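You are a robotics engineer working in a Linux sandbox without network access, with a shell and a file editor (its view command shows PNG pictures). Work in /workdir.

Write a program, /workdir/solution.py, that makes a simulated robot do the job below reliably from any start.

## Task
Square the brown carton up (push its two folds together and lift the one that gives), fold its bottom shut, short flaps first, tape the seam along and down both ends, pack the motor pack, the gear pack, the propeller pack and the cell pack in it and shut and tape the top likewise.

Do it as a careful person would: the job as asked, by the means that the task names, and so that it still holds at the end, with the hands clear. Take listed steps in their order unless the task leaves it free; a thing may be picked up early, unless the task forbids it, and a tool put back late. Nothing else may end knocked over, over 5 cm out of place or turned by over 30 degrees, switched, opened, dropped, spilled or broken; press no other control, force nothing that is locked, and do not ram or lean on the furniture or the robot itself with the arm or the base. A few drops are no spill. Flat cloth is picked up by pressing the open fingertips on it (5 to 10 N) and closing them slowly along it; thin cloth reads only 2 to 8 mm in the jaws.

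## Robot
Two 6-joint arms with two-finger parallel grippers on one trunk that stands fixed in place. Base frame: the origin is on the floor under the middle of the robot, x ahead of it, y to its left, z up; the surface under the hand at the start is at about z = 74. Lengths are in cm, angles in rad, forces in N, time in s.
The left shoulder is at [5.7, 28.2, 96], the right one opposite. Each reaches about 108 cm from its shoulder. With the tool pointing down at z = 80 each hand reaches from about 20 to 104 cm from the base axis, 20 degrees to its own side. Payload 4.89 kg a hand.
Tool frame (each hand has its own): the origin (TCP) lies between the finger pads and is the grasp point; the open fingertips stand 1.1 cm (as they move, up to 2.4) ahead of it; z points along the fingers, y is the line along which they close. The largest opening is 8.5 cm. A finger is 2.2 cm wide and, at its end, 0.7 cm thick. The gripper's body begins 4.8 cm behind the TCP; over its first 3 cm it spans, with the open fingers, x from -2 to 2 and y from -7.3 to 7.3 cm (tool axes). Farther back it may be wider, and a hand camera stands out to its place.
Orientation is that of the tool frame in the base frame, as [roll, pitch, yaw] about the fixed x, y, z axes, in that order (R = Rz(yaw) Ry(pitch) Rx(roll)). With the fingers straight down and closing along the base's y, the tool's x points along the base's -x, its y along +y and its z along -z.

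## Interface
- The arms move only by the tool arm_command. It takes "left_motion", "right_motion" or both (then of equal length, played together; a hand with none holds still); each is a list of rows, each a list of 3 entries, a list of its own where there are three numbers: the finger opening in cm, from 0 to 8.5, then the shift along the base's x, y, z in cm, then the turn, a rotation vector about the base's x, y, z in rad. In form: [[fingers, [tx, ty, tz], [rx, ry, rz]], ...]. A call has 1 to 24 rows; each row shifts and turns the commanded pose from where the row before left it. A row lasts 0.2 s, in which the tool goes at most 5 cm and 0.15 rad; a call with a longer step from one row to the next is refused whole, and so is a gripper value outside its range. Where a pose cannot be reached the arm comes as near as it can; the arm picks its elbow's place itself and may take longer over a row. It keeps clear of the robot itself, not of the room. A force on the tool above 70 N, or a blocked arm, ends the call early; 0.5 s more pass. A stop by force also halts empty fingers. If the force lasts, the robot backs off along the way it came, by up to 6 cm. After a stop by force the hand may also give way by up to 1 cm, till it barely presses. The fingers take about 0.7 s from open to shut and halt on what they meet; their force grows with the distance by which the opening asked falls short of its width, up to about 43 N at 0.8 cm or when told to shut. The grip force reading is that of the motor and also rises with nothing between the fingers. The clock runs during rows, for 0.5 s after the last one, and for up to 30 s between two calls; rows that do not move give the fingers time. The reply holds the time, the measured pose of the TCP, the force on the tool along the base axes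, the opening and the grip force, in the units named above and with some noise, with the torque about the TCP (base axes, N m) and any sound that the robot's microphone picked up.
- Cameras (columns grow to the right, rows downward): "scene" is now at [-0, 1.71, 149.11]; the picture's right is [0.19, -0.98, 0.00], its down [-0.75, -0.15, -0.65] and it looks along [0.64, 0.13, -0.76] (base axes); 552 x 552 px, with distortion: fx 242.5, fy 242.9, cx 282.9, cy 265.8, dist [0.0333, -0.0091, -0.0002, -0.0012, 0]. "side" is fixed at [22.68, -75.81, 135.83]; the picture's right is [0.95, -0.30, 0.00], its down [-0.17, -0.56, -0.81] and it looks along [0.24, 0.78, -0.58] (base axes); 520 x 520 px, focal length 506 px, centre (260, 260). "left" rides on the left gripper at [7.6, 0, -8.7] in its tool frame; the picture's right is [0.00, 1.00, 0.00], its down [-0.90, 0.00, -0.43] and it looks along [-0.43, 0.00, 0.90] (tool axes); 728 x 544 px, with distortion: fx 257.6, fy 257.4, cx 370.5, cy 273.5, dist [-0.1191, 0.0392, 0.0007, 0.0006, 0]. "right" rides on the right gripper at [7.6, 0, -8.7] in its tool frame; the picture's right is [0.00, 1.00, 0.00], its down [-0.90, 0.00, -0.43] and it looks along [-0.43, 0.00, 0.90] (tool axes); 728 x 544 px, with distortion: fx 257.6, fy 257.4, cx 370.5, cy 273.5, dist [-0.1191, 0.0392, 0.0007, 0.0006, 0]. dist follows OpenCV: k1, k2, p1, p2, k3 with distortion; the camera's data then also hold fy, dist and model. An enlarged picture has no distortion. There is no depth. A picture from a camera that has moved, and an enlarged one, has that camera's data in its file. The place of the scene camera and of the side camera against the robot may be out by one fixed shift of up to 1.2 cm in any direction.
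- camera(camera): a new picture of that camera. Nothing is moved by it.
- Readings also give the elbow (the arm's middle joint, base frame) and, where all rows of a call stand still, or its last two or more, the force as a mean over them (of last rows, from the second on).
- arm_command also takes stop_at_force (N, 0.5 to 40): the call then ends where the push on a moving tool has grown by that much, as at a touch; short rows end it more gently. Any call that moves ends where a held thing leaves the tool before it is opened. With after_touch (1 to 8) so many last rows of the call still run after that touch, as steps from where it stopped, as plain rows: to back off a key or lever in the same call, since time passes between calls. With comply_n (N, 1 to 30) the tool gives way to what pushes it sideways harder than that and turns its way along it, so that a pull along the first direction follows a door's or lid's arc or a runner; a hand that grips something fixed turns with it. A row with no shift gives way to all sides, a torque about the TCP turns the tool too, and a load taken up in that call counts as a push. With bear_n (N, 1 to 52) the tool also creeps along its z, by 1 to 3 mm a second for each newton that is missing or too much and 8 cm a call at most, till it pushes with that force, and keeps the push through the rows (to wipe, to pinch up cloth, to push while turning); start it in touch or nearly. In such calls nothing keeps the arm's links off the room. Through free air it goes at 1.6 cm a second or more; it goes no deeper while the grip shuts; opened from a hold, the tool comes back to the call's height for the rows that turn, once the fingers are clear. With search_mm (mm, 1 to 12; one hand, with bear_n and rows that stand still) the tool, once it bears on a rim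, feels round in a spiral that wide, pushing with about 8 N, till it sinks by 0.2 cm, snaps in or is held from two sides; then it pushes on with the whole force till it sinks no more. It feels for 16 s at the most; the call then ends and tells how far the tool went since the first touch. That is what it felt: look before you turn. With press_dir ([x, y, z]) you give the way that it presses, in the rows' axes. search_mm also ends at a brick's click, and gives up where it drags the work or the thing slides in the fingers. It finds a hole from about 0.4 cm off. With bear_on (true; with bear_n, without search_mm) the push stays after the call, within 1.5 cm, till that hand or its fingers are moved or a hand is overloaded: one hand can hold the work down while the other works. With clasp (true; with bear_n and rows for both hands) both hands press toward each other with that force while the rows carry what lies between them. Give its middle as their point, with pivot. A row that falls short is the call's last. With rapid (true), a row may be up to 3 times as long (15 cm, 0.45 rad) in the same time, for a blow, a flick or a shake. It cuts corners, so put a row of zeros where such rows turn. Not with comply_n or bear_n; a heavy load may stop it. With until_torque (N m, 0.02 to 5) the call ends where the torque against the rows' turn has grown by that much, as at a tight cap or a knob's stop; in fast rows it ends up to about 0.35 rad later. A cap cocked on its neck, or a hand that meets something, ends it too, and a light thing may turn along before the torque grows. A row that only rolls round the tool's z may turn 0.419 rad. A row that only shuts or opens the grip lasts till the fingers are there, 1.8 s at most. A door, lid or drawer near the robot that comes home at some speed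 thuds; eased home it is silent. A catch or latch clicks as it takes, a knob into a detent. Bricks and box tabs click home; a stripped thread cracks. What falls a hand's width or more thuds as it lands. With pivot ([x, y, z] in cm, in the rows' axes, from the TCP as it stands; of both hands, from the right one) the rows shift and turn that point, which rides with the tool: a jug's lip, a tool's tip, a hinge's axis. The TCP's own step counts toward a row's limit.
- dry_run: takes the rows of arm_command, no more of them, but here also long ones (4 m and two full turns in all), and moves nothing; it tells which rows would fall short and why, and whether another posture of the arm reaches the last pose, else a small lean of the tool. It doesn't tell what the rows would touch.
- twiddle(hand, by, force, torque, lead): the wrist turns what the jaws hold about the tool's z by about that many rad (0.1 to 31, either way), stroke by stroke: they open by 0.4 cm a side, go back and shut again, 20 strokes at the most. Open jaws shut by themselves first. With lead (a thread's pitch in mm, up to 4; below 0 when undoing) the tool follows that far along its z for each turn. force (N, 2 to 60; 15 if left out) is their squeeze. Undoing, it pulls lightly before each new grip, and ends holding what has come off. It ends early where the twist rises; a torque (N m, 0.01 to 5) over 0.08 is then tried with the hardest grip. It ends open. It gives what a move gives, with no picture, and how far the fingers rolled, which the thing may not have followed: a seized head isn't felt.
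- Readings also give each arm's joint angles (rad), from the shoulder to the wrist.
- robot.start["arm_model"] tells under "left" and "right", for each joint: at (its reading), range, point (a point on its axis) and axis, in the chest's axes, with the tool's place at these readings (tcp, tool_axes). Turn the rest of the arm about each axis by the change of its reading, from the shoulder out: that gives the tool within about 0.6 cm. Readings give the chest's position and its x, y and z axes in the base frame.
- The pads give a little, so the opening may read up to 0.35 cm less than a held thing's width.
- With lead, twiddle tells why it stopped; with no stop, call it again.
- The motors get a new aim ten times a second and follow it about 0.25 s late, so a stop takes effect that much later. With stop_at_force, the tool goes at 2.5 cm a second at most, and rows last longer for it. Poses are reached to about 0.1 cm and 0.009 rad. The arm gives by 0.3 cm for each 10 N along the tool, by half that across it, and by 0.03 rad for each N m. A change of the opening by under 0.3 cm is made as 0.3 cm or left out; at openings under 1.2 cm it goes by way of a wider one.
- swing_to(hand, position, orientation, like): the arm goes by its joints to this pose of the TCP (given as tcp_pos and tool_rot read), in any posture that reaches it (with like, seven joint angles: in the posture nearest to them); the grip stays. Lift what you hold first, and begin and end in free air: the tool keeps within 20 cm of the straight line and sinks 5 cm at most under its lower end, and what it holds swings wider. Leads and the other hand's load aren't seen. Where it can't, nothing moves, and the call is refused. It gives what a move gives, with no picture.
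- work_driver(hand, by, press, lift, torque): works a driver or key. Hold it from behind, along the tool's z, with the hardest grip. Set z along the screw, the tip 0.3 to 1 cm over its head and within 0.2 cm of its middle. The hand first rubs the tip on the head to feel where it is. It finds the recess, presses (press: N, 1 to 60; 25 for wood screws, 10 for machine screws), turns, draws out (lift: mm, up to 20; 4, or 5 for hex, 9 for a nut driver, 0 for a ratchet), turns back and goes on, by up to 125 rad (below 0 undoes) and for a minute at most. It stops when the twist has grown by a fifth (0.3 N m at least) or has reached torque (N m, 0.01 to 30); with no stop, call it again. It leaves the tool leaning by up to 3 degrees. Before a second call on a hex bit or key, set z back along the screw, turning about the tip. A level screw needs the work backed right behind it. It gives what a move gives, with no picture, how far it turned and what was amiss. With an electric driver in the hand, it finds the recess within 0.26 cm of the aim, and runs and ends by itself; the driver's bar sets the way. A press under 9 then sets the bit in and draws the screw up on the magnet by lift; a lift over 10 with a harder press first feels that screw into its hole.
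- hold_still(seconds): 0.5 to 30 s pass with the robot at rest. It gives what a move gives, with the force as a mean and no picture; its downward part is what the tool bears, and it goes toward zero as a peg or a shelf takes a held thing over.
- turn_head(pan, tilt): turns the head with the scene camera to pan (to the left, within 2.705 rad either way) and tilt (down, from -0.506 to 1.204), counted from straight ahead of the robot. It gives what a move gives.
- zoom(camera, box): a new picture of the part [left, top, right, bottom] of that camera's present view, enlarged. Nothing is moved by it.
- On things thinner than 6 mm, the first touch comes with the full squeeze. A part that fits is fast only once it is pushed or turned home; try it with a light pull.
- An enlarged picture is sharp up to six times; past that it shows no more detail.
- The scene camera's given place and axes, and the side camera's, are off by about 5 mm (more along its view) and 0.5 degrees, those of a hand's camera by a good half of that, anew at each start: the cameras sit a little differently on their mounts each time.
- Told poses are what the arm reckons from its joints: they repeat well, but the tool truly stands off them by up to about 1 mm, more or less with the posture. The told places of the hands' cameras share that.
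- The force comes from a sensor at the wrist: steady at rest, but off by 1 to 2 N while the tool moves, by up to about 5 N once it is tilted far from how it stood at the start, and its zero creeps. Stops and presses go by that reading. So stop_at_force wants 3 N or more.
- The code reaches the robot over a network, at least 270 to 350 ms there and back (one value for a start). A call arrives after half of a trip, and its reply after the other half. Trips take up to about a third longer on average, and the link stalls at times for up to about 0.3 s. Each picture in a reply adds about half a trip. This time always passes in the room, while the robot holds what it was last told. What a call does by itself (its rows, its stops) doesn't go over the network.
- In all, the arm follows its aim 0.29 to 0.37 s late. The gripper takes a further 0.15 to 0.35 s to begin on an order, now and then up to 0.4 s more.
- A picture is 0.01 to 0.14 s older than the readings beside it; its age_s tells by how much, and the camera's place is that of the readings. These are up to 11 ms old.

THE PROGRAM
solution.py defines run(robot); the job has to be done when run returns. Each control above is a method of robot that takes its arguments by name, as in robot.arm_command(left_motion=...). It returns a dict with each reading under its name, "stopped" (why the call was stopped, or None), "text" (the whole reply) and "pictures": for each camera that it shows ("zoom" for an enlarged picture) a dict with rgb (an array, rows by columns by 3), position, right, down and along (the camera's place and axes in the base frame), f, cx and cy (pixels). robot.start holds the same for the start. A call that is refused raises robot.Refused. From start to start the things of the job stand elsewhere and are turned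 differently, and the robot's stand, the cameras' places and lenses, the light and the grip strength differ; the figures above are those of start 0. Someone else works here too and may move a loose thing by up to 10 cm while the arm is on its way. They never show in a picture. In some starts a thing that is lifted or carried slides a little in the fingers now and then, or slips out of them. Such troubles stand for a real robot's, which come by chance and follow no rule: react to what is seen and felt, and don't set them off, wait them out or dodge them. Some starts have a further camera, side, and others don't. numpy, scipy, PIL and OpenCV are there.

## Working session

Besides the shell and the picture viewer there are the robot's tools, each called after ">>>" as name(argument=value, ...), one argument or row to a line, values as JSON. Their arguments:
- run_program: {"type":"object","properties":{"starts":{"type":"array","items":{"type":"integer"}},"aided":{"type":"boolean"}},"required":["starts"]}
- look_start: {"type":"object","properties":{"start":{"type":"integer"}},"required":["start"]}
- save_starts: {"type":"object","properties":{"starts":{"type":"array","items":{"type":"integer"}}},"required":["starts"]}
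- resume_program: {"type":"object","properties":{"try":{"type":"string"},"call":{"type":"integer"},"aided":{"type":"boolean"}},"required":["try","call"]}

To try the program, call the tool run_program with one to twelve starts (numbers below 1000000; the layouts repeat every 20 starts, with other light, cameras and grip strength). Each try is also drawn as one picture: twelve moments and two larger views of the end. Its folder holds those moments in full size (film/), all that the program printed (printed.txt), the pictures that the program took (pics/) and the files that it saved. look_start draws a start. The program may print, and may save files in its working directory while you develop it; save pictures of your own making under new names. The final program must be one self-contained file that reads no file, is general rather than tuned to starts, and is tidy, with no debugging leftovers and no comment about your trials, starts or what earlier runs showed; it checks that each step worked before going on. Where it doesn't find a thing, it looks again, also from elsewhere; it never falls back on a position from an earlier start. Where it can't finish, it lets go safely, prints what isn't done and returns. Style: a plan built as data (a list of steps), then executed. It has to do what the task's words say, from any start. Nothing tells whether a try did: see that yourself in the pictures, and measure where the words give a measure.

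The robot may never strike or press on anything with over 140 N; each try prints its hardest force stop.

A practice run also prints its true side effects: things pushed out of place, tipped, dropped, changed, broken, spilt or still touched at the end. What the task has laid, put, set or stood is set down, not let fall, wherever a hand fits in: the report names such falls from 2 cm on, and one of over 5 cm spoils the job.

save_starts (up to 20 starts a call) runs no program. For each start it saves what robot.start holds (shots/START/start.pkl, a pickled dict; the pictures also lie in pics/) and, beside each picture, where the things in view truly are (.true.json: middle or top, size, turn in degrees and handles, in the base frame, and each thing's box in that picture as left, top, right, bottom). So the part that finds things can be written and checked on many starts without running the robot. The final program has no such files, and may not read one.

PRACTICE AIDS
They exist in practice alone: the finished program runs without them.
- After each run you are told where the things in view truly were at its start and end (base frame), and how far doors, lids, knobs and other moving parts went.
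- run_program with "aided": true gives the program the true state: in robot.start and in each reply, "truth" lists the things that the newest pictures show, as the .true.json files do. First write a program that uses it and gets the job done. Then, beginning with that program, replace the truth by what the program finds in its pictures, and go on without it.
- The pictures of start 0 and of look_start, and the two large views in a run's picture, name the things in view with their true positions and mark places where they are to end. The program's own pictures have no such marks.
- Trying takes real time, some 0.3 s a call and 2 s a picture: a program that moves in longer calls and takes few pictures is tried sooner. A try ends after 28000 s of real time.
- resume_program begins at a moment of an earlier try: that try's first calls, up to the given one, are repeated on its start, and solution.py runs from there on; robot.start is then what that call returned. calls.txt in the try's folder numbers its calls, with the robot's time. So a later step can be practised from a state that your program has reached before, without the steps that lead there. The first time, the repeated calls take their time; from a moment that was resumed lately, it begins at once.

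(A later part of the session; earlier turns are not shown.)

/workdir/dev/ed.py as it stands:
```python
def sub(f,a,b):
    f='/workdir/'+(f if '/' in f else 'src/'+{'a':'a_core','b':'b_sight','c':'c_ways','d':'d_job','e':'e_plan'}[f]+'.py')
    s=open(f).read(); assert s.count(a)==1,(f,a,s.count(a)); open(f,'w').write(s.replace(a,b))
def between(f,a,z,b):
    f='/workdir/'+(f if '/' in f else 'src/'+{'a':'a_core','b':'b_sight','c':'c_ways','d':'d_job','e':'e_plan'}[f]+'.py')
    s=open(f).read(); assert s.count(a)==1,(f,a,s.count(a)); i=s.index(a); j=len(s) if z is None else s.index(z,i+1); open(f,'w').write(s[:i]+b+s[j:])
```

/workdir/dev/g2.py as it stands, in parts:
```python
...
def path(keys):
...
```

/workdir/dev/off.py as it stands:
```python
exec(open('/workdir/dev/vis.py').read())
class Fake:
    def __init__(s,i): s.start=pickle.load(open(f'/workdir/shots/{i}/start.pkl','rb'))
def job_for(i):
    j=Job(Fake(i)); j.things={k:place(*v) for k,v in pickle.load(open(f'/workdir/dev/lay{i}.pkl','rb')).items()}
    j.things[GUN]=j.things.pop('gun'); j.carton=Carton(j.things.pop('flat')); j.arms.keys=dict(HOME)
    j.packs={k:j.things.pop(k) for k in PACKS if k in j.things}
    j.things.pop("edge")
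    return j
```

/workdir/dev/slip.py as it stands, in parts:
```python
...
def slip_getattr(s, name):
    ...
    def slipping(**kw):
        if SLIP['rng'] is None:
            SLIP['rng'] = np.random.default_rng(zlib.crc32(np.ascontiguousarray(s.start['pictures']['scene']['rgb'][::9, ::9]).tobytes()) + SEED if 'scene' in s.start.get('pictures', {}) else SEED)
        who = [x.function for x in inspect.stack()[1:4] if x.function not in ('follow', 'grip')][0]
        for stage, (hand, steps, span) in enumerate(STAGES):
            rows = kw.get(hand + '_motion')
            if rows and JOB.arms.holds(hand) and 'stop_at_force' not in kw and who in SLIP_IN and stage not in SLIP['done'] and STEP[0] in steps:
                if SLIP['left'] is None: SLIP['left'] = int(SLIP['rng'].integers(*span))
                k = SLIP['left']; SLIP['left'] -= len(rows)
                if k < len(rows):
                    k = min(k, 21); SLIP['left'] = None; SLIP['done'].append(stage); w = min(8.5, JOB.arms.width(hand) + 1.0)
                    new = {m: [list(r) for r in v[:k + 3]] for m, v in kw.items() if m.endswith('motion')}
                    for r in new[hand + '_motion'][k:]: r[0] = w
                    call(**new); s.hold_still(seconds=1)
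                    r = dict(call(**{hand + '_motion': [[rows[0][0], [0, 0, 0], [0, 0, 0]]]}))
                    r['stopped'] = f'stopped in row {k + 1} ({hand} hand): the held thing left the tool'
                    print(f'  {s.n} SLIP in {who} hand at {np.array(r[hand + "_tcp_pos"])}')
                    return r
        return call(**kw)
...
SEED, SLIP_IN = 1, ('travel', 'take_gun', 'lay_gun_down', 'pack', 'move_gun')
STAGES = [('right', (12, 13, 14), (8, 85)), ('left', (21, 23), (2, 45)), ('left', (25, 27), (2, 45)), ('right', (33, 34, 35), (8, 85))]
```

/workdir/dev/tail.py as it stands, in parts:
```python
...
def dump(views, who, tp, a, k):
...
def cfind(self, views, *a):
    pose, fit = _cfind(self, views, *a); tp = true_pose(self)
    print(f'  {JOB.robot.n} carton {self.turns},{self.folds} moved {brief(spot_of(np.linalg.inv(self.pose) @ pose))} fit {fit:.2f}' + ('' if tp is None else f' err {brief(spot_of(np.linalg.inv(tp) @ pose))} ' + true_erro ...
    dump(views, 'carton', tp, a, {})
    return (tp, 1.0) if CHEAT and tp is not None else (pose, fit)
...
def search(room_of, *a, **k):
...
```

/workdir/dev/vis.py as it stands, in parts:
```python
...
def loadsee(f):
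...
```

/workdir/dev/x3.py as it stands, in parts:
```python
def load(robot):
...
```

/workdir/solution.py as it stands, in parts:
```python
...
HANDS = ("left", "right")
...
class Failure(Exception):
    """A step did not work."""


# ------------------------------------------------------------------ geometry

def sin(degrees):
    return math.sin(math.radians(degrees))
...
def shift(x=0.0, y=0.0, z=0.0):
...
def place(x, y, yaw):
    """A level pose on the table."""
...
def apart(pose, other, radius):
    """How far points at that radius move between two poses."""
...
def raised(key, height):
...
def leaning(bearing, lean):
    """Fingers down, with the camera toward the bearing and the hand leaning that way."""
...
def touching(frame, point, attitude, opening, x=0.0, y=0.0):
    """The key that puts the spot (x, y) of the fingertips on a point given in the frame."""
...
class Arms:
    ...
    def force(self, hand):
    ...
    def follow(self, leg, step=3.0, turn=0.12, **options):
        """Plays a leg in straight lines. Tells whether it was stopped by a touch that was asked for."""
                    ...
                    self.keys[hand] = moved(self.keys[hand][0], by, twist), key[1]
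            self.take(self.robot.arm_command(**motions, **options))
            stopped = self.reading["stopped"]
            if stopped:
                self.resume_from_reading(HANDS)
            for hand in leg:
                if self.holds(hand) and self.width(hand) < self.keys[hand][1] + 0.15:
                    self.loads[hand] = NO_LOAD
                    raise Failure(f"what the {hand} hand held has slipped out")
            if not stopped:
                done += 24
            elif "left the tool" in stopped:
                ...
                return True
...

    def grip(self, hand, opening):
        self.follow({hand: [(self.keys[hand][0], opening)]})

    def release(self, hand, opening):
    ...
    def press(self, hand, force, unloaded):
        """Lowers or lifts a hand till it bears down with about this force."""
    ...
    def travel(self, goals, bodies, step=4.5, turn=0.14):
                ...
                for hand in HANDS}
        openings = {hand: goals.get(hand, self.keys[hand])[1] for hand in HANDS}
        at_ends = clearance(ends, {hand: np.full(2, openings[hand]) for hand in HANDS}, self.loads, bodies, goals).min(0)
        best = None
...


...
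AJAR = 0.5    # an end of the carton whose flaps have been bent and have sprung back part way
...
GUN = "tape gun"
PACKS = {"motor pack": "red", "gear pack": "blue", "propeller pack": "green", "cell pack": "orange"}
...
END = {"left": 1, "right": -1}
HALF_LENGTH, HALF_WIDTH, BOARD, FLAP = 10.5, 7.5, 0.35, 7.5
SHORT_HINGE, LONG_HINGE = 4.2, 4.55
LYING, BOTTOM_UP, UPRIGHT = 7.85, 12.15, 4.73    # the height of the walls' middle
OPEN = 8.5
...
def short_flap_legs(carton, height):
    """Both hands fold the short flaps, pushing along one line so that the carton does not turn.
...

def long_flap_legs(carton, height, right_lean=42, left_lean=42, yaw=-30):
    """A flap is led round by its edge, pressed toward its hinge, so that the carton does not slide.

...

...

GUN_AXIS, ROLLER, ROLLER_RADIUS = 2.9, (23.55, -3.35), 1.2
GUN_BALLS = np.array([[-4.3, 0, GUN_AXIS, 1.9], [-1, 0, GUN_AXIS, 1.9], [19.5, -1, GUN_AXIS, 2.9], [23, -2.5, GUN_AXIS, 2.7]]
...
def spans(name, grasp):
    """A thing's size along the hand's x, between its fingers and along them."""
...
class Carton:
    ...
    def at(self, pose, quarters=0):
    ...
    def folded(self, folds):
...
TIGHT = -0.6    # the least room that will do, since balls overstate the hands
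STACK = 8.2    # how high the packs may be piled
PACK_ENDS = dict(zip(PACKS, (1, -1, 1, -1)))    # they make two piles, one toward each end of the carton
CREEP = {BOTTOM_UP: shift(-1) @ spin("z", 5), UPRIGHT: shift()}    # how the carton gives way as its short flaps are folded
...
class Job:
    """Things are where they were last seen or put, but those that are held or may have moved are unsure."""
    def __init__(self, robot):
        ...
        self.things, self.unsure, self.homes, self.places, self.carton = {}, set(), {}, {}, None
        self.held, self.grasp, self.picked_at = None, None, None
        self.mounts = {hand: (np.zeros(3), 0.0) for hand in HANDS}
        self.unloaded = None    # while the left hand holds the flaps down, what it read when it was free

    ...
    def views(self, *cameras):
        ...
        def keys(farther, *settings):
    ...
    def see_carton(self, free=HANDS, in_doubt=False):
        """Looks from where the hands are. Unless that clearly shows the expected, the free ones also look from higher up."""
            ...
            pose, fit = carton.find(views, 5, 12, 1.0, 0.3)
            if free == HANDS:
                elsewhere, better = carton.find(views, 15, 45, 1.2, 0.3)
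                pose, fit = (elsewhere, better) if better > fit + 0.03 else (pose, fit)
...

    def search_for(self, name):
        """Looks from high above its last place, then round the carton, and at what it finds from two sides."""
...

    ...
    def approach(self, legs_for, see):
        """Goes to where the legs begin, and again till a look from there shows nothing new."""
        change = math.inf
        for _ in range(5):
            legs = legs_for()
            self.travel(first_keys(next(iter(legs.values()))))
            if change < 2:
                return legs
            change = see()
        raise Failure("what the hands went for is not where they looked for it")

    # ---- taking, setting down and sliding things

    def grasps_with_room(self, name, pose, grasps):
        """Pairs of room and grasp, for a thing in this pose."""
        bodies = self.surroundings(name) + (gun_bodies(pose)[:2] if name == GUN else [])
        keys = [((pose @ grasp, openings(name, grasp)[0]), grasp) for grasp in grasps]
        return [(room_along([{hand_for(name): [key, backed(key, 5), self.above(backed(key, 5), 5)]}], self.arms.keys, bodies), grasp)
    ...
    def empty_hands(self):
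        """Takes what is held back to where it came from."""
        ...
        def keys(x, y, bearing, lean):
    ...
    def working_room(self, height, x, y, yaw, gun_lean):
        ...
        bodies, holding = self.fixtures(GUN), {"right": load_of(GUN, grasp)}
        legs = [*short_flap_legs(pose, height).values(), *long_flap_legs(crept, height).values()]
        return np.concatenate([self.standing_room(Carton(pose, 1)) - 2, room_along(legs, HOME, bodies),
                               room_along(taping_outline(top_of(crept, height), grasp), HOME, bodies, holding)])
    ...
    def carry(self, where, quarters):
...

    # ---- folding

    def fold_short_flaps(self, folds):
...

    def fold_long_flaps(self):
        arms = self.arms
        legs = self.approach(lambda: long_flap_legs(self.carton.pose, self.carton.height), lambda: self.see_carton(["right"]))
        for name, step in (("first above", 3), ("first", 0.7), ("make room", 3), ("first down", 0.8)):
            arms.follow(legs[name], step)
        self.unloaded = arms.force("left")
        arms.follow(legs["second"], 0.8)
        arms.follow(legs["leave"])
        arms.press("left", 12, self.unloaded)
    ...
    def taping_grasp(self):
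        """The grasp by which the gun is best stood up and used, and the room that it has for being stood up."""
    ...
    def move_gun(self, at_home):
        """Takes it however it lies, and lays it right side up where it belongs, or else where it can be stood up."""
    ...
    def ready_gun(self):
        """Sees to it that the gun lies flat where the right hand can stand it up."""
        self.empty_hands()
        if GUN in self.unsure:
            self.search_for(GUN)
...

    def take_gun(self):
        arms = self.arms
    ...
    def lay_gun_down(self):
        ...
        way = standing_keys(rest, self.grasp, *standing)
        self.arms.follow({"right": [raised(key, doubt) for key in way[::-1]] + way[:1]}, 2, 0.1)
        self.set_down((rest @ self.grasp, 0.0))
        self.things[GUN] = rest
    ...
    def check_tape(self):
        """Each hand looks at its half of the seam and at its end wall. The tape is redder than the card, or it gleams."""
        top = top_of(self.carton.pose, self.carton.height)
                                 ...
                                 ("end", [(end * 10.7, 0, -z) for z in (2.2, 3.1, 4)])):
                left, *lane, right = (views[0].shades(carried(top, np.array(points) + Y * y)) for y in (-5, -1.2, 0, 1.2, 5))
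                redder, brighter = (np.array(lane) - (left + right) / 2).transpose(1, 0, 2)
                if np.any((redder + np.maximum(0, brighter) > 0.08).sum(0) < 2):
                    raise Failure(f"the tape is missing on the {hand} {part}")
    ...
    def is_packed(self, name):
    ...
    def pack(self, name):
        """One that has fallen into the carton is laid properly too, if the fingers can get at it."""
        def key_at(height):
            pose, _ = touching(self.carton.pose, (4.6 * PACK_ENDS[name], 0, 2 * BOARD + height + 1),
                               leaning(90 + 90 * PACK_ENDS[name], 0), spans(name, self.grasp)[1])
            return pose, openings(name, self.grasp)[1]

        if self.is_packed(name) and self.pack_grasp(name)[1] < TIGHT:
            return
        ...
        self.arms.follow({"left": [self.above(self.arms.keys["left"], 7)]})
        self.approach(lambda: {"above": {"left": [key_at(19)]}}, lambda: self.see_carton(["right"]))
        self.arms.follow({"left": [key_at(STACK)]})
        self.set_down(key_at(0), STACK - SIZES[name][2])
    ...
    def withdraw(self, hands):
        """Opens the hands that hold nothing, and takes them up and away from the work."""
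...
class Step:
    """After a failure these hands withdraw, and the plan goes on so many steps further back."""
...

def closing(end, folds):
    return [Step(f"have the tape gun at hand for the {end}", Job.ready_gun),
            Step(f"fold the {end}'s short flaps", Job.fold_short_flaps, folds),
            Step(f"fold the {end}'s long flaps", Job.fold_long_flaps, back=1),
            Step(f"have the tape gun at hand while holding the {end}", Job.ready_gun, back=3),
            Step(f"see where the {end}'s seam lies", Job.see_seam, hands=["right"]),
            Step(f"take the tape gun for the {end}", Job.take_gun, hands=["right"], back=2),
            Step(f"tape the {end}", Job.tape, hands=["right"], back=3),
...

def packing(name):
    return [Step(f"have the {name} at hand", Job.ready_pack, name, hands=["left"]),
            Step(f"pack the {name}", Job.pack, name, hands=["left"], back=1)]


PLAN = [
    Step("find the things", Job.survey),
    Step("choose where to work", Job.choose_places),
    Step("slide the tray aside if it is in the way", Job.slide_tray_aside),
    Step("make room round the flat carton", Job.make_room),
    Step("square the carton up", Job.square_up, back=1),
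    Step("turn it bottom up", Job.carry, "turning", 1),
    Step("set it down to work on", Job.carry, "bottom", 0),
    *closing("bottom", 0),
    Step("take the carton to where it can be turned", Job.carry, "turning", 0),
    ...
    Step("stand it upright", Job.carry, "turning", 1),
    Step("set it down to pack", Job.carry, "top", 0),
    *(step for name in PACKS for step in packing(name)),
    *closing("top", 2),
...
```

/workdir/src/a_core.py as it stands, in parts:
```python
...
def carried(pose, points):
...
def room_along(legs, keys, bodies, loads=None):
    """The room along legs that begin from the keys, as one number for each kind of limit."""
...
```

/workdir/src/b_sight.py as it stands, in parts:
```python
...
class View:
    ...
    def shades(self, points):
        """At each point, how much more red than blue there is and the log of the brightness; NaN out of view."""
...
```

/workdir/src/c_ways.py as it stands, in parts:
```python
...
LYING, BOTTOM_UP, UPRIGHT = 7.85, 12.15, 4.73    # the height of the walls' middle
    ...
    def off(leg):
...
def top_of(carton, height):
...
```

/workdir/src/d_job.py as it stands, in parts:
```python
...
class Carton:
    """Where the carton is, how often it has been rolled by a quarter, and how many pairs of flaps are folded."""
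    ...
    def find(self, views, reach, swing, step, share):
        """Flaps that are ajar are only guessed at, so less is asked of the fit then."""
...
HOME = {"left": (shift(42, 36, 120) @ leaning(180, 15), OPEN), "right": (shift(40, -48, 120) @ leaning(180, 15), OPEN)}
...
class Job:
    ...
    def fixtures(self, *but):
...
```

```bash
cd /workdir && python3 - <<'E'
import glob,re
for f in sorted(glob.glob('runs/0[5-7]*/printed.txt')):
    step=''
    for l in open(f):
        if l.startswith('#'): step=l.split('@')[0]
        m=re.search(r'carton \S+ moved \[(\S+) (\S+) (\S+)\]',l)
        if m and (float(m[1])**2+float(m[2])**2)**.5>4.5 and '074_start66' not in f: print(f[5:17],step,l.strip()[:90]); break
E
grep -n "ftf=1[0-9]" runs/074_start68/printed.txt | head -3 | cut -c1-200; grep -n "^#\|Could" runs/074_start68/printed.txt | sed -n 10,36p | cut -c1-150
```

```text
058_start19/ #8 see where the bottom's seam lies  70 carton 1,2 moved [3.5 16.4 -58.6] fit 0.31 err [2.9 17.4 -57.1] bbf=90 btf=7 bw=93 fbf=
063_start72/ #3 square the carton up  21 carton None,0 moved [4.7 -7.9 7.5] fit 0.21 err [10.7 -7.9 8.5] bw=178
064_start66/ #3 square the carton up  24 carton None,0 moved [-6.6 2.8 -2.6] fit 0.31 err [0.1 2.9 -2.4] bw=178
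070_start24/ #9 fold the bottom's long flaps  187 carton 1,1 moved [6.6 2.3 -4.4] fit 0.28 err [0.7 -0.2 0.4] bbf=90 bw=88 fbf=57 ftf=8 
074_start68/ #9 fold the bottom's long flaps  175 carton 1,1 moved [4.6 3.9 5.7] fit 0.35 err [0.1 -0.3 0.0] bbf=90 bw=91 fbf=56 ftf=10 
64:  175 carton 1,1 moved [4.6 3.9 5.7] fit 0.35 err [0.1 -0.3 0.0] bbf=90 bw=91 fbf=56 ftf=10 lbf=90 lw=89 rbf=90 rw=89
65:  177 carton 1,1 moved [4.7 4.2 5.2] fit 0.25 err [0.3 0.1 -0.5] bbf=90 bw=91 fbf=56 ftf=10 lbf=90 lw=89 rbf=90 rw=89
66:  180 carton 1,1 moved [-0.0 -0.2 0.6] fit 0.29 err [0.3 -0.1 0.2] bbf=90 bw=91 fbf=56 ftf=10 lbf=90 lw=89 rbf=90 rw=89
21:#9 fold the bottom's long flaps @57 152s
24:#10 have the tape gun at hand while holding the bottom @71 184s
25:#11 see where the bottom's seam lies @71 184s
27:#12 take the tape gun for the bottom @73 184s
30:#13 tape the bottom @83 214s
34:Could not tape the bottom: what the right hand held has slipped out.
35:#10 have the tape gun at hand while holding the bottom @90 225s
48:Could not have the tape gun at hand while holding the bottom: what the right hand held has slipped out.
49:#7 have the tape gun at hand for the bottom @126 338s
57:#8 fold the bottom's short flaps @153 432s
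63:#9 fold the bottom's long flaps @172 517s
67:#10 have the tape gun at hand while holding the bottom @189 557s
68:#11 see where the bottom's seam lies @189 557s
70:#12 take the tape gun for the bottom @191 557s
76:#13 tape the bottom @207 611s
79:Could not tape the bottom: what the right hand held has slipped out.
80:#10 have the tape gun at hand while holding the bottom @211 620s
93:#11 see where the bottom's seam lies @250 750s
96:#12 take the tape gun for the bottom @256 767s
101:Could not take the tape gun for the bottom: what the right hand held has slipped out.
102:#10 have the tape gun at hand while holding the bottom @267 794s
106:#11 see where the bottom's seam lies @274 815s
109:#12 take the tape gun for the bottom @278 827s
112:#13 tape the bottom @287 851s
130:#14 put the tape gun back after the bottom @334 931s
134:#15 check the bottom's tape @341 948s
137:#16 take the carton to where it can be turned @347 967s
```

```bash
cd /workdir && cat dev/vis.py; ls dev; ls runs | wc -l; du -sh runs; df -h /workdir | tail -1
```

```text
import sys,json,glob,pickle,time
for f in('a_core','b_sight','c_ways','d_job'): exec(open(f'/workdir/src/{f}.py').read())
np.set_printoptions(precision=2,suppress=True,linewidth=220)
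def truth(s):
    T={}
    for f in glob.glob(f'/workdir/shots/{s}/pics/*.true.json'):
        d=json.load(open(f)); L=d if isinstance(d,list) else d.get('things',d)
        for t in L: T[t['name']]=t
    return T
def true_spots(T):
    out={}
    for k,n,off,dy in(('brown carton','flat',(-7.5,0),180),('packing tray','tray',(0,0),0),('carton leaflet','leaflet',(-9.65,0),90),('blue tape gun','gun',(-9.45,-1.7),0),*[(p,p,(0,0),0) for p in PACKS]):
        if k in T: out[n]=spot_of(place(*T[k]['centre'][:2],T[k]['yaw']+dy)@shift(*off))
    return out
def draw(img,view,look,pose,col):
    for m in look.marks:
        u,v=view.pixels(carried(pose,m[:3])); cv2.circle(img,(int(round(u*16)),int(round(v*16))),14,col if m[12]<0 else (255,255,0),-1,cv2.LINE_AA,4)
def loadpic(f):
    c=json.load(open(f[:-4]+'.json')); c['rgb']=cv2.imread(f)[:,:,::-1].copy(); return c
def loadsee(f):
    d=pickle.load(open(f,'rb')); V=[]
    for p,b,h in d['views']: V.append(View(dict(p,rgb=cv2.imdecode(p['rgb'],1)),b,h))
    d['V']=V; return d
def overlay(V,look,poses,k=1.0):
    out=[]
    for v in V:
        img=(v.rgb*255*(0.5+0.5*v.open[...,None])).astype(np.uint8); img=cv2.resize(img,None,fx=k,fy=k,interpolation=cv2.INTER_CUBIC)
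        for pose,col in zip(poses,((255,0,0),(0,0,255),(0,255,0))):
            if pose is None: continue
            eye=carried(np.linalg.inv(pose),v.position)
            for m in look.marks:
                if max((eye-m[:3])@m[6:9],(eye-m[:3])@m[9:12])<0.1*np.linalg.norm(eye-m[:3]): continue
                u,w=(v.pixels(carried(pose,m[:3]))+0.5)*k-0.5; cv2.circle(img,(int(round(u*16)),int(round(w*16))),18,col if m[12]<0 else (255,255,0),-1,cv2.LINE_AA,4)
        out.append(img)
    return out
def save(imgs,cols=2,f='/workdir/pics/m.png'):
    H=max(i.shape[0] for i in imgs); W=max(i.shape[1] for i in imgs); rows=-(-len(imgs)//cols); M=np.zeros((H*rows,W*cols,3),np.uint8)
    for n,i in enumerate(imgs): M[n//cols*H:n//cols*H+i.shape[0],n%cols*W:n%cols*W+i.shape[1]]=i
    cv2.imwrite(f,M[:,:,::-1])
def calib(s):
    st=pickle.load(open(f'/workdir/shots/{s}/start.pkl','rb')); out={}
    for h in HANDS:
        pose=shift(*st[h+'_tcp_pos']); pose[:3,:3]=Rotation.from_euler('xyz',st[h+'_tool_rot']).as_matrix()
        v=View(st['pictures'][h]); p,fit=fingertips_look(8.5).find([v],pose,1.0,0,0.16,rise=1.2); out[h]=v.axes@(p[:3,3]-pose[:3,3])
    return out
def crops(V,L,p,r=127,k=1.7):
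    out=[]
    for v,img in zip(V,overlay(V,L,[p],k)):
        x,y=(v.pixels(carried(p,L.marks[:,:3].mean(0)))*k).astype(int); x=int(np.clip(x,r,img.shape[1]-r)); y=int(np.clip(y,r,img.shape[0]-r)); out.append(img[y-r:y+r,x-r:x+r])
    return out
build.py
cam.py
dryS.pkl
e1.py
e10.py
e11.py
e12.py
e13.py
e14.py
e15.py
e16.py
e17.py
e18.py
e19.py
e2.py
e20.py
e21.py
e22.py
e23.py
e24.py
e25.py
e26.py
e27.py
e28.py
e29.py
e3.py
e4.py
e5.py
e6.py
e7.py
e8.py
e9.py
ed.py
edge0.pkl
edge1.pkl
edge10.pkl
edge11.pkl
edge12.pkl
edge13.pkl
edge14.pkl
edge15.pkl
edge16.pkl
edge17.pkl
edge18.pkl
edge19.pkl
edge2.pkl
edge3.pkl
edge4.pkl
edge5.pkl
edge6.pkl
edge8.pkl
edge9.pkl
f0.py
f1.py
f2.py
f3.py
f4.py
f5.py
f6.py
g1.py
g2.py
g3.py
g4.py
g5.py
g6.py
g7.py
g8.py
h1.py
h2.py
h3.py
i1.py
i2.py
i3.py
i4.py
i5.py
ik.py
j1.py
k1.py
k2.py
k3.py
k4.py
k5.py
k6.py
k7.py
kin.py
l1.py
l2.py
last.sh
lay0.pkl
lay1.pkl
lay10.pkl
lay11.pkl
lay12.pkl
lay13.pkl
lay14.pkl
lay15.pkl
lay16.pkl
lay17.pkl
lay18.pkl
lay19.pkl
lay2.pkl
lay3.pkl
lay4.pkl
lay5.pkl
lay6.pkl
lay7.pkl
lay8.pkl
lay9.pkl
lib0.py
mcgun.py
model.py
mont.py
o1.py
o2.py
off.py
slip.py
sum.py
t1.py
t2.py
t3.py
t4.py
t5.py
t6.py
tab.py
tail.py
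topdown.py
v1.py
v2.py
v3.py
v4.py
v5.py
vis.py
x1.py
x2.py
x20.py
x21.py
x22.py
x3.py
x4.py
x5.py
x6.py
x7.py
x8.py
x9.py
139
4.2G	runs
/dev/vda        252G  5.8G   76G   8% /
```

```bash
cd /workdir && cat dev/build.py; cat dev/sum.py; python3 - <<'E'
import glob,pickle
n=0
for f in sorted(glob.glob('runs/*/see*.pkl')):
    if f[5:8]<'060': continue
    d=pickle.load(open(f,'rb'))
    if d['who']=='carton' and d['args'][:3]==(3,8,0.8): n+=1
print(n)
E
```

```text
"""build.py final | dev [run=DIR] [first=N] [last=N] [v=N] [snaps=1,2] [extra=file]"""
import sys,glob
src=''.join(open(f).read() for f in sorted(glob.glob('/workdir/src/*.py')))
if sys.argv[1]=='dev':
    o=dict(a.split('=') for a in sys.argv[2:]); first=int(o.get('first',0)); call,state=0,''
    if first:
        f=glob.glob(f"/workdir/runs/{o['run']}*/**/state{first}.txt",recursive=True)[0]; call,state=open(f).read().split(); print('resume',f.split('/')[3],call)
    import pickle
    table=pickle.load(open(f"/workdir/dev/lay{int(f.split('/')[3].split('start')[1])%20}.pkl",'rb'))['table'] if first else None
    sn=o.get('snaps','')
    src+=open('/workdir/dev/tail.py').read()+f"\nTABLE_SPOT={table and tuple(map(float,table))}\nQUIET={o.get('quiet',1)}\nCHEAT={o.get('cheat',0)}\nFIRST,LAST,CALL,VERBOSE,SNAPS,STATE={first},{o.get('last',99)},{call},{o.get('v',1)},{'range(2,99)' if sn=='all' else '['+sn+']'},{state!r}\n"
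    if 'extra' in o: src+=open('/workdir/dev/'+o['extra']).read()
open('/workdir/solution.py','w').write(src); compile(src,'solution.py','exec')
"""sum.py RUNPREFIX... : one line per run + failures"""
import sys,glob,re
for a in sys.argv[1:]:
  lo,_,hi=a.partition('-')
  for n in range(int(lo),int(hi or lo)+1):
    for f in sorted(glob.glob(f'/workdir/runs/{n:03d}*/**/printed.txt',recursive=True)):
        L=open(f).read().splitlines(); step=''; out=[]
        for l in L:
            if l.startswith('#'): step=l.split()[0]+l[l.index(' @'):]
            if l.startswith('Could not'): out.append(f'   {step} {l.split(": ",1)[1][:110]}')
            if 'Error' in l or 'File "' in l: out.append('   '+l[:150])
        print(f.split('/')[3], 'DONE' if 'Done.' in L else 'NOT', [l for l in L if l.startswith('END')]); print('\n'.join(out[:9])) if out else 0
86
```

```bash
cd /workdir && cat > dev/ct.py <<'E'
exec(open('/workdir/dev/vis.py').read())
import os
if not os.path.exists('/tmp/ct.pkl'):
    out=[]
    for f in sorted(glob.glob('/workdir/runs/*/see*.pkl')):
        if f.split('/')[3][:3]<'060': continue
        d=pickle.load(open(f,'rb'))
        if not(d['who']=='carton' and d['args'][:3]==(3,8,0.8)): continue
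        d=loadsee(f); c=Carton(*d['carton']); v=d['V'][0]; pose,fit=c.find([v],3,8,0.8,0.15); top=top_of(pose,c.height)
        end=int(np.sign(carried(np.linalg.inv(top),v.position)[0])); ys=np.arange(-7,7.01,0.2); S={}
        for part,points in (("seam",[(end*x,0,0) for x in (1,3.5,6,8.5)]),("end",[(end*10.7,0,-z) for z in (2.2,3.1,4)])):
            S[part]=np.array([v.shades(carried(top,np.array(points)+Y*y)) for y in ys])
        out.append((f[14:],end,fit,S))
    pickle.dump(out,open('/tmp/ct.pkl','wb'))
out=pickle.load(open('/tmp/ct.pkl','rb'))
I=lambda y:int(round((y+7)/0.2))
def metric(S,lane,refs,kind):
    L=np.array([S[I(y)] for y in lane]); a,b=S[I(refs[0])],S[I(refs[1])]
    red,br=(L-(a+b)/2).transpose(1,0,2)
    m=(red if kind==0 else abs(red))+np.maximum(0,br)
    return np.sort(m,0)[-2].min()
rows=[]
for f,end,fit,S in out:
    r=[metric(S[p],(-1.2,0,1.2),(-5,5),0) for p in S]+[metric(S[p],(-1.6,-0.8,0,0.8,1.6),(-5,5),1) for p in S]
    neg=[max(np.sort(abs(r_)+np.maximum(0,b_),0)[-2].max() for s in (1,-1) for r_,b_ in [(np.array([S[p][I(s*y)] for y in (4.2,4.6,5,5.4,5.8)])-(S[p][I(s*3.6)]+S[p][I(s*6.4)])/2).transpose(1,0,2)]) for p in S]
    rows.append((f,end,fit,r,neg))
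for f,end,fit,r,neg in sorted(rows,key=lambda x:np.nanmin(x[3][2:]))[:16]: print(f,end,f'{fit:.2f}',np.array(r).round(3).tolist(),np.array(neg).round(3).tolist())
print('neg pct',np.nanpercentile([r[4] for r in rows],[50,90,99],axis=0))
print('nan',[(r[0]) for r in rows if np.isnan(r[3]).any()])
E
time python3 dev/ct.py
```

```text
070_start23/see158.pkl 1 0.46 [0.007000000216066837, 0.28700000047683716, 0.00800000037997961, 0.28700000047683716] [0.02500000037252903, 0.009999999776482582]
074_start66/see164.pkl 1 0.41 [0.07000000029802322, 0.3059999942779541, 0.09600000083446503, 0.3050000071525574] [0.026000000536441803, 0.023000000044703484]
060_start29/see321.pkl 1 0.39 [0.11100000143051147, 0.25999999046325684, 0.14100000262260437, 0.2630000114440918] [0.02500000037252903, 0.01899999938905239]
074_start66/see248.pkl 1 0.43 [0.08799999952316284, 0.3009999990463257, 0.1459999978542328, 0.30000001192092896] [0.019999999552965164, 0.017000000923871994]
062_start50/see128.pkl 1 0.48 [0.1420000046491623, 0.2669999897480011, 0.1469999998807907, 0.26899999380111694] [0.02199999988079071, 0.008999999612569809]
060_start27/see320.pkl -1 0.54 [0.1420000046491623, 0.2720000147819519, 0.1509999930858612, 0.2840000092983246] [0.02199999988079071, 0.02800000086426735]
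074_start50/see561.pkl 1 0.49 [0.12800000607967377, 0.2639999985694885, 0.15199999511241913, 0.25999999046325684] [0.014000000432133675, 0.028999999165534973]
069_start27/see354.pkl -1 0.51 [0.1509999930858612, 0.20000000298023224, 0.15700000524520874, 0.21400000154972076] [0.013000000268220901, 0.03799999877810478]
060_start24/see340.pkl -1 0.43 [0.12200000137090683, 0.19599999487400055, 0.15800000727176666, 0.1979999989271164] [0.017999999225139618, 0.06599999964237213]
070_start23/see565.pkl -1 0.50 [0.12800000607967377, 0.19200000166893005, 0.15800000727176666, 0.1889999955892563] [0.013000000268220901, 0.032999999821186066]
060_start23/see311.pkl -1 0.49 [0.13500000536441803, 0.16599999368190765, 0.16099999845027924, 0.1850000023841858] [0.009999999776482582, 0.012000000104308128]
070_start24/see626.pkl -1 0.39 [0.10499999672174454, 0.20000000298023224, 0.164000004529953, 0.2029999941587448] [0.009999999776482582, 0.04600000008940697]
074_start68/see347.pkl -1 0.46 [0.13099999725818634, 0.17800000309944153, 0.17000000178813934, 0.18000000715255737] [0.027000000700354576, 0.023000000044703484]
060_start28/see326.pkl -1 0.39 [0.11699999868869781, 0.17800000309944153, 0.17299999296665192, 0.19699999690055847] [0.02199999988079071, 0.04500000178813934]
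060_start21/see327.pkl -1 0.44 [0.1589999943971634, 0.1899999976158142, 0.17499999701976776, 0.19699999690055847] [0.014999999664723873, 0.014000000432133675]
060_start26/see313.pkl -1 0.39 [0.12399999797344208, 0.25, 0.17499999701976776, 0.2549999952316284] [0.014999999664723873, 0.014999999664723873]
neg pct [[0.02 0.02]
 [0.03 0.04]
 [0.04 0.08]]
nan []
real	1m34.055s
user	1m43.603s
sys	0m6.467s
```

```bash
cd /workdir && cat > /tmp/e.py <<'E'
exec(open('/workdir/dev/ed.py').read())
sub('a','''    """A step did not work."""
''','''    """A step did not work."""


class Slip(Failure):
    """What a hand held has left its fingers."""
''')
sub('a','raise Failure(f"what the {hand} hand held','raise Slip(f"what the {hand} hand held')
sub('a','''    def grip(self, hand, opening):''','''    def follow_gently(self, leg, step, force=25):
        if self.follow(leg, step, stop_at_force=force):
            raise Failure("a hand met something hard")

    def grip(self, hand, opening):''')
sub('a','''        openings = {hand: goals.get(hand, self.keys[hand])[1] for hand in HANDS}
''','''        if any(ends[hand][1, 2] < 0.05 for hand in goals):
            raise Failure("the place is out of reach")
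        openings = {hand: goals.get(hand, self.keys[hand])[1] for hand in HANDS}
''')
sub('c','''def long_flap_legs(''','''def spreading_legs(carton, height):
    """The hands bend the long flaps outward, in case those lean into the short flaps' way."""
    hinges = carton @ shift(z=height + LONG_HINGE)

    def both(*stations):
        return {hand: [touching(hinges, (0, END[hand] * y, z), leaning(90 * END[hand], 25), 0) for y, z in stations]
                for hand in HANDS}

    return {"above": both((6, 13)), "down": both((3.5, 5.7)), "spread": both((8.8, 5.2)),
            "leave": both((5, 5.7), (8, 13))}


def long_flap_legs(''')
sub('c','''GUN_AXIS, ROLLER, ROLLER_RADIUS''','''def packing_key(carton, end, height, across=5.2):
    """The left hand with a pack of this width, so high above the floor at one end of the carton."""
    pose, _ = touching(carton, (4.6 * end, 0, 2 * BOARD + height + 1), leaning(90 + 90 * end, 0), across)
    return pose, across - 0.4


GUN_AXIS, ROLLER, ROLLER_RADIUS''')
sub('d','''        legs = [*short_flap_legs(pose, height).values(), *long_flap_legs(crept, height).values()]
''','''        packing = [{"left": [packing_key(pose, end, z) for end in (1, -1) for z in (0, OVER_FLAPS)]}] * (height == UPRIGHT)
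        legs = [*packing, *short_flap_legs(pose, height).values(), *long_flap_legs(crept, height).values()]
''')
sub('d','''STACK = 8.2    # how high the packs may be piled
''','''STACK, OVER_FLAPS = 8.2, 19    # how high the packs may be piled, and how high they are brought in
''')
between('d','''        def key_at(height):''','''        if self.is_packed(name) and''','''        def key_at(height):
            return packing_key(self.carton.pose, PACK_ENDS[name], height, spans(name, self.grasp)[1])

''')
sub('d','''[key_at(19)]}}, lambda: self.see_carton(["right"]))
        self.arms.follow({"left": [key_at(STACK)]})''','''[key_at(OVER_FLAPS)]}}, lambda: self.see_carton_in_place(["right"]))
        self.arms.follow_gently({"left": [key_at(STACK)]}, 0.5, 8)''')
sub('d','''            if free == HANDS:
                elsewhere''','''            if free == HANDS or self.held in PACKS:
                elsewhere''')
sub('d','''    def search_for(self, name):''','''    def see_carton_in_place(self, free=HANDS):
        change = self.see_carton(free)
        if apart(self.carton.pose, self.stand, 10) > 5:
            raise Failure("the carton has left its place")
        return change

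    def search_for(self, name):''')
sub('d','''        self.held, self.grasp, self.picked_at = None, None, None
''','''        self.held, self.grasp, self.picked_at = None, None, None
        self.stand = None    # where the carton belongs for the work in hand
''')
between('d','''    # ---- folding
''','''    def fold_long_flaps''','''    def ready_carton(self, where, folds):
        """Sees to it that the carton stands in this place. So many pairs of flaps stay folded from before."""
        self.empty_hands()
        self.stand = self.places[where]
        if self.carton.folds > folds:
            self.carton = self.carton.folded(folds + AJAR)
        if apart(self.carton.pose, self.stand, 10) > 3:
            self.carry(where, 0)

    # ---- folding

    def fold_short_flaps(self):
        arms = self.arms
        legs = self.approach(lambda: short_flap_legs(self.carton.pose, self.carton.height), self.see_carton_in_place)
        arms.follow(legs["above"])
        unloaded = arms.force("left")
        arms.follow_gently(legs["down"], 0.5)
        if arms.follow(legs["fold"], 0.5, stop_at_force=20):
            arms.follow({hand: legs["down"][hand] + legs["above"][hand] for hand in HANDS}, 2)
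            self.spread_long_flaps()
            raise Failure("they caught on the long ones")
        self.carton = self.carton.folded(int(self.carton.folds) + 1)
        arms.follow_gently(legs["take over"], 0.5)
        arms.press("left", 7, unloaded)
        arms.follow(legs["leave"])
        self.carton = self.carton.at(self.carton.pose @ CREEP[self.carton.height])

    def spread_long_flaps(self):
        legs = self.approach(lambda: spreading_legs(self.carton.pose, self.carton.height), self.see_carton)
        for leg in legs.values():
            self.arms.follow_gently(leg, 0.5, 10)

''')
sub('d','''        for name, step in (("first above", 3), ("first", 0.7), ("make room", 3), ("first down", 0.8)):
            arms.follow(legs[name], step)
        self.unloaded = arms.force("left")
        arms.follow(legs["second"], 0.8)
''','''        arms.follow(legs["first above"])
        arms.follow_gently(legs["first"], 0.5, 35)
        arms.follow(legs["make room"])
        arms.follow_gently(legs["first down"], 0.5, 35)
        self.unloaded = arms.force("left")
        arms.follow_gently(legs["second"], 0.5, 35)
''')
between('d','''        self.empty_hands()
        if GUN in self.unsure:''','''    def take_gun''','''        for _ in range(5):
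            try:
                self.empty_hands()
                if GUN in self.unsure:
                    self.search_for(GUN)
                if self.taping_grasp()[1] > TIGHT:
                    return
                self.move_gun(at_home=False)
            except Slip as slip:
                print(f"Could not lay the tape gun down: {slip}.")
                self.withdraw(["right"])
        raise Failure("the tape gun does not come to lie as it should")

''')
sub('d','''        self.arms.follow({"right": [raised(key, doubt) for key in way[::-1]] + way[:1]}, 2, 0.1)
''','''        if self.arms.follow({"right": [raised(key, doubt) for key in way[::-1]] + way[:1]}, 2, 0.1, stop_at_force=20):
            self.arms.release("right", OPEN)
            raise Slip("the tape gun came to bear too early")
''')
sub('d','''                left, *lane, right = (views[0].shades(carried(top, np.array(points) + Y * y)) for y in (-5, -1.2, 0, 1.2, 5))
''','''                left, *lane, right = (views[0].shades(carried(top, np.array(points) + Y * y))
                                      for y in (-5, -1.6, -0.8, 0, 0.8, 1.6, 5))
''')
sub('d','(redder + np.maximum(0, brighter) > 0.08)','(abs(redder) + np.maximum(0, brighter) > 0.06)')
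sub('d','The tape is redder than the card, or it gleams.','The tape differs from the card in hue, or it gleams.')
between('e','def closing(end, folds):','''            Step(f"see where the''','''def closing(end, folds):
    return [Step(f"have the carton in its place for the {end}", Job.ready_carton, end, folds),
            Step(f"have the tape gun at hand for the {end}", Job.ready_gun),
            Step(f"fold the {end}'s short flaps", Job.fold_short_flaps, back=2),
            Step(f"fold the {end}'s long flaps", Job.fold_long_flaps, back=3),
            Step(f"have the tape gun at hand while holding the {end}", Job.ready_gun, back=4),
''')
between('e','def packing(name):','PLAN = [','''def packing(name):
    return [Step(f"have the carton in its place for the {name}", Job.ready_carton, "top", 2),
            Step(f"have the {name} at hand", Job.ready_pack, name, hands=["left"]),
            Step(f"pack the {name}", Job.pack, name, hands=["left"], back=2)]


''')
sub('e','''    Step("set it down to work on", Job.carry, "bottom", 0),
''','')
sub('e','''    Step("set it down to pack", Job.carry, "top", 0),
''','')
sub('dev/build.py','''state{first}.txt"''','''state{o.get('state',first)}.txt"''')
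sub('dev/slip.py',"STAGES = [('right', (12, 13, 14), (8, 85)), ('left', (21, 23), (2, 45)), ('left', (25, 27), (2, 45)), ('right', (33, 34, 35), (8, 85))]","STAGES = [('right', (12, 13, 14), (8, 85)), ('left', (21, 24), (2, 45)), ('left', (27, 30), (2, 45)), ('right', (37, 38, 39), (8, 85))]")
sub('dev/tail.py',"not in ('follow', 'grip')][0]","not in ('follow', 'grip', 'follow_gently', 'slipping')][0]")
sub('dev/tail.py',"inspect.stack()[1:4]","inspect.stack()[1:6]")
sub('dev/slip.py',"inspect.stack()[1:4] if x.function not in ('follow', 'grip')]","inspect.stack()[1:5] if x.function not in ('follow', 'grip', 'follow_gently')]")
sub('dev/slip.py',"'stop_at_force' not in kw and","kw.get('stop_at_force', 20) == 20 and")
E
python3 /tmp/e.py && python3 dev/build.py final && python3 - <<'E'
exec(open('/workdir/solution.py').read())
for i,s in enumerate(PLAN): print(i,s.what,s.back,end=' | ')
E
(python3 dev/l2.py 0 1 2 3 4 5 6 7 8 9 > /tmp/l2a.txt &  python3 dev/l2.py 10 11 12 13 14 15 16 17 18 19 > /tmp/l2b.txt; wait); cat /tmp/l2a.txt /tmp/l2b.txt | cut -c1-200
```

```text
0 find the things 0 | 1 choose where to work 0 | 2 slide the tray aside if it is in the way 0 | 3 make room round the flat carton 0 | 4 square the carton up 1 | 5 turn it bottom up 0 | 6 have the carton in its place for the bottom 0 | 7 have the tape gun at hand for the bottom 0 | 8 fold the bottom's short flaps 2 | 9 fold the bottom's long flaps 3 | 10 have the tape gun at hand while holding the bottom 4 | 11 see where the bottom's seam lies 0 | 12 take the tape gun for the bottom 2 | 13 tape the bottom 3 | 14 put the tape gun back after the bottom 0 | 15 check the bottom's tape 5 | 16 take the carton to where it can be turned 0 | 17 lay it on its side 0 | 18 stand it upright 0 | 19 have the carton in its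 place for the motor pack 0 | 20 have the motor pack at hand 0 | 21 pack the motor pack 2 | 22 have the carton in its place for the gear pack 0 | 23 have the gear pack at hand 0 | 24 pack the gear pack 2 | 25 have the carton in its place for the propeller pack 0 | 26 have the propeller pack at hand 0 | 27 pack the propeller pack 2 | 28 have the carton in its place for the cell pack 0 | 29 have the cell pack at hand 0 | 30 pack the cell pack 2 | 31 have the carton in its place for the top 0 | 32 have the tape gun at hand for the top 0 | 33 fold the top's short flaps 2 | 34 fold the top's long flaps 3 | 35 have the tape gun at hand while holding the top 4 | 36 see where the top's seam lies 0 | 37 take the tape gun for the top 2 | 38 tape the top 3 | 39 put the tape gun back after the top 0 | 40 check the top's tape 5 | 41 slide the tray back if it was moved 0 | 42 take the hands clear 0 | 0 rooms [1.] [ 45 -13  57] [ 41 -16  68] [ 51 -22  94] gun 8 1.4 gun 8 1.4 packs 0.7/4.8 0.6/5.2 0.6/5.5 0.6/5.2 12s
1 rooms [2.2] [ 51 -19  52] [ 51 -18  59] [ 56 -14 107] gun 20 2.2 gun 21 2.2 packs 0.7/4.8 0.6/5.2 0.6/5.5 0.6/5.2 12s
    [ 46.  -5.  46.  25.   1. -14.] [-5.  -4.7  0.8] [ 0  1 16]
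    [ 54. -11.  52.  29.   1. -11.] [-5.4 -4.4 -1.2 -2.4] [ 0  1  4 17]
    [ 72. -18.  91.  33. -13.  33.  -1.  33.  -5.  33.   2.] [0.  0.9] [ 3 18]
2 rooms [-5.4  2. ] [49  3 38] [49  3 47] [ 67 -10  88] [  74   23 -167] gun 42 -20.2 gun 42 -20.2 packs 0.7/4.8 0.6/5.2 0.6/5.5 0.6/5.2 20s
3 rooms [2.2] [ 52 -20  51] [ 52 -20  57] [ 59 -15  99] gun 25 2.2 gun 24 2.2 packs 0.8/4.8 0.6/5.2 0.6/5.5 0.6/5.2 11s
4 rooms [2.2] [ 52 -18  52] [ 51 -18  62] [ 53 -13 100] gun 27 2.2 gun 28 2.2 packs 0.7/4.8 0.6/5.2 0.6/5.5 0.6/5.2 11s
5 rooms [2.2] [ 52 -23  49] [ 51 -23  59] [ 56 -23  95] gun 21 2.2 gun 26 2.2 packs 0.7/4.8 0.6/5.2 0.6/5.5 0.6/6.2 11s
6 rooms [1.7] [ 54 -27  48] [ 56 -28  48] [ 60 -32  85] gun 29 2.2 gun 26 2.2 packs 0.7/4.8 0.6/5.2 0.6/5.5 0.6/5.2 12s
    [ 41. -21.  61.  22.  -1. -12.] [0.8] [17]
    [ 47. -29.  89.  33. -10.  33.  19.  33.  -9.  31.  16.] [ 1.3 -0.7] [12 22]
7 rooms [-0.7] [ 44 -19  57] [ 41 -21  61] [ 47 -29  89] gun 16 2.2 gun 21 1.8 packs 0.7/4.8 0.6/5.2 0.6/5.5 0.6/5.2 11s
8 rooms [2.2] [ 52 -19  51] [ 51 -23  58] [ 54 -23  92] gun 27 2.2 gun 26 2.2 packs 0.7/4.8 0.6/5.2 0.6/5.5 0.7/6.2 11s
9 rooms [2.2] [ 50 -23  51] [ 50 -23  56] [ 54 -23  94] gun 26 2.2 gun 26 2.2 packs 0.7/4.8 0.6/5.2 0.6/5.5 0.7/6.2 11s
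10 rooms [2.2] [ 54 -21  47] [ 55 -21  57] [ 58 -20  98] gun 31 2.2 gun 29 2.2 packs 0.7/4.8 0.6/5.2 0.6/5.5 0.6/5.2 11s
11 rooms [1.9] [ 48 -18  59] [ 48 -24  58] [ 50 -27  87] gun 26 2.2 gun 29 2.2 packs 0.7/4.8 0.6/5.2 0.6/5.5 0.6/5.2 12s
12 rooms [1.2] [ 51 -26  49] [ 52 -30  48] [ 56 -27  91] gun 25 2.2 gun 25 2.2 packs 0.7/4.8 0.6/5.2 0.6/5.5 0.6/5.2 10s
13 rooms [2.4] [ 49 -20  55] [ 48 -23  58] [ 54 -23  95] gun 14 2.2 gun 15 2.0 packs 0.7/4.8 0.6/5.2 0.6/5.5 1.6/6.2 12s
14 rooms [2.2] [ 51 -26  48] [ 51 -28  52] [ 61 -28  97] gun 22 2.2 gun 22 2.2 packs 0.7/4.8 0.6/5.2 0.6/5.5 0.7/6.2 12s
15 rooms [2.2] [ 52 -24  48] [ 52 -27  53] [ 56 -25  93] gun 27 2.2 gun 26 2.2 packs 0.7/4.8 0.6/5.2 0.6/5.5 0.7/6.2 11s
    [ 55. -16. 103.  33. -12.  33.   6.  32. -10.  30.  -6.] [0.9] [22]
16 rooms [0.9] [ 51 -16  53] [ 52 -18  58] [ 55 -16 103] gun 28 2.2 gun 25 2.2 packs 0.7/4.8 0.6/5.2 0.6/5.5 0.8/6.2 11s
17 rooms [2.2] [ 50 -21  52] [ 50 -22  60] [ 53 -22  89] gun 24 2.2 gun 28 2.2 packs 0.7/4.8 0.6/5.2 0.6/5.5 0.6/5.2 12s
18 rooms [2.] [ 44 -19  59] [ 43 -21  60] [ 48 -29  90] gun 25 2.2 gun 30 2.2 packs 0.7/4.8 0.6/5.2 0.6/5.5 0.6/6.2 12s
19 rooms [2.2] [ 51 -19  50] [ 50 -17  64] [ 55 -15 103] gun 16 2.2 gun 17 2.2 packs 0.7/4.8 0.6/5.2 0.6/5.5 0.6/5.2 12s
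```

```bash
cd /workdir && cat > /tmp/e.py <<'E'
exec(open('/workdir/dev/ed.py').read())
sub('d','''        packing = [{"left": [packing_key(pose, end, z) for end in (1, -1) for z in (0, OVER_FLAPS)]}] * (height == UPRIGHT)
        legs = [*packing, *short_flap_legs(pose, height).values(), *long_flap_legs(crept, height).values()]
''','''        legs = [*short_flap_legs(pose, height).values(), *long_flap_legs(crept, height).values()]
        if height == UPRIGHT:    # packing needs reach, and some to spare
            legs.insert(0, {"left": [packing_key(shift(1.5, -2.5) @ pose, -1, OVER_FLAPS)]})
''')
sub('d','''        arms.follow_gently(legs["down"], 0.5)
        if arms''','''        arms.follow_gently(legs["down"], 0.5)
        self.carton = self.carton.folded(int(self.carton.folds) + AJAR)
        if arms''')
E
python3 /tmp/e.py; (python3 dev/l2.py 6 7 10 0 > /tmp/l2a.txt &  python3 dev/l2.py 12 14 15 2 > /tmp/l2b.txt; wait); cat /tmp/l2a.txt /tmp/l2b.txt | cut -c1-200
cat > /tmp/t.py <<'E'
exec(open('/workdir/dev/off.py').read())
for i in range(20):
    j=job_for(i)
    import re
    L=[l for f in('a','b') for l in open(f'/tmp/l2{f}.txt') if l.startswith(f'{i} rooms')]
    P=[(45,-13,57),(41,-16,68)]
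    if L: P=[[float(x) for x in m.split()] for m in re.findall(r'\[([^\]]*)\]',L[0])[1:3]]
    else: continue
    print(i,[room_along(spreading_legs(place(*p),h).values(),HOME,j.fixtures()).round(1).min() for p,h in zip(P,(BOTTOM_UP,UPRIGHT))])
E
python3 /tmp/t.py
```

```text
6 rooms [1.1] [ 54 -27  48] [ 55 -26  41] [ 61 -31  86] gun 29 2.2 gun 26 2.2 packs 0.7/4.8 0.6/5.2 0.6/5.5 0.6/5.2 11s
    [ 41. -21.  61.  22.  -1. -12.] [0.8] [17]
    [ 47. -29.  89.  33. -10.  33.  19.  33.  -9.  31.  16.] [ 1.3 -0.7] [12 22]
7 rooms [-0.7] [ 44 -19  57] [ 41 -21  61] [ 47 -29  89] gun 16 2.2 gun 21 1.8 packs 0.7/4.8 0.6/5.2 0.6/5.5 0.6/5.2 12s
10 rooms [2.2] [ 54 -21  47] [ 55 -20  55] [ 59 -19  97] gun 31 2.2 gun 29 2.2 packs 0.7/4.8 0.6/5.2 0.6/5.5 0.6/5.2 11s
0 rooms [1.] [ 45 -13  57] [ 41 -16  68] [ 51 -22  94] gun 8 1.4 gun 8 1.4 packs 0.7/4.8 0.6/5.2 0.6/5.5 0.6/5.2 11s
12 rooms [1.6] [ 51 -26  49] [ 50 -27  52] [ 53 -26  91] gun 25 2.2 gun 24 2.2 packs 0.7/4.8 0.6/5.2 0.6/5.5 0.6/5.2 11s
14 rooms [2.2] [ 51 -26  48] [ 51 -26  52] [ 61 -27  98] gun 22 2.2 gun 22 2.2 packs 0.7/4.8 0.6/5.2 0.6/5.5 0.7/6.2 11s
15 rooms [2.2] [ 52 -24  48] [ 51 -24  57] [ 56 -24  94] gun 27 2.2 gun 26 2.2 packs 0.7/4.8 0.6/5.2 0.6/5.5 0.7/6.2 12s
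    [ 46.  -5.  46.  25.   1. -14.] [-5.  -4.7  0.8] [ 0  1 16]
    [ 54. -11.  52.  29.   1. -11.] [-5.4 -4.4 -2.4] [ 0  1 17]
    [ 72. -18.  90.  34.  -9.  33.  -2.  33.  -8.  34.   1.] [-0.1  0.7] [ 3 18]
2 rooms [-5.4  2. ] [49  3 38] [49  3 47] [ 67 -10  88] [  74   23 -167] gun 42 -20.2 gun 42 -20.2 packs 0.7/4.8 0.6/5.2 0.6/5.5 0.6/5.2 20s
0 [np.float64(6.6), np.float64(4.9)]
2 [np.float64(6.6), np.float64(6.6)]
6 [np.float64(6.2), np.float64(6.6)]
7 [np.float64(6.3), np.float64(4.7)]
10 [np.float64(6.6), np.float64(6.6)]
12 [np.float64(6.1), np.float64(5.0)]
14 [np.float64(6.3), np.float64(5.4)]
15 [np.float64(6.6), np.float64(4.9)]
```

```bash
cd /workdir && python3 dev/build.py dev run=074_start68 state=28 first=31 last=36 v=2 snaps=33,34
```

```text
resume 074_start68 513
```

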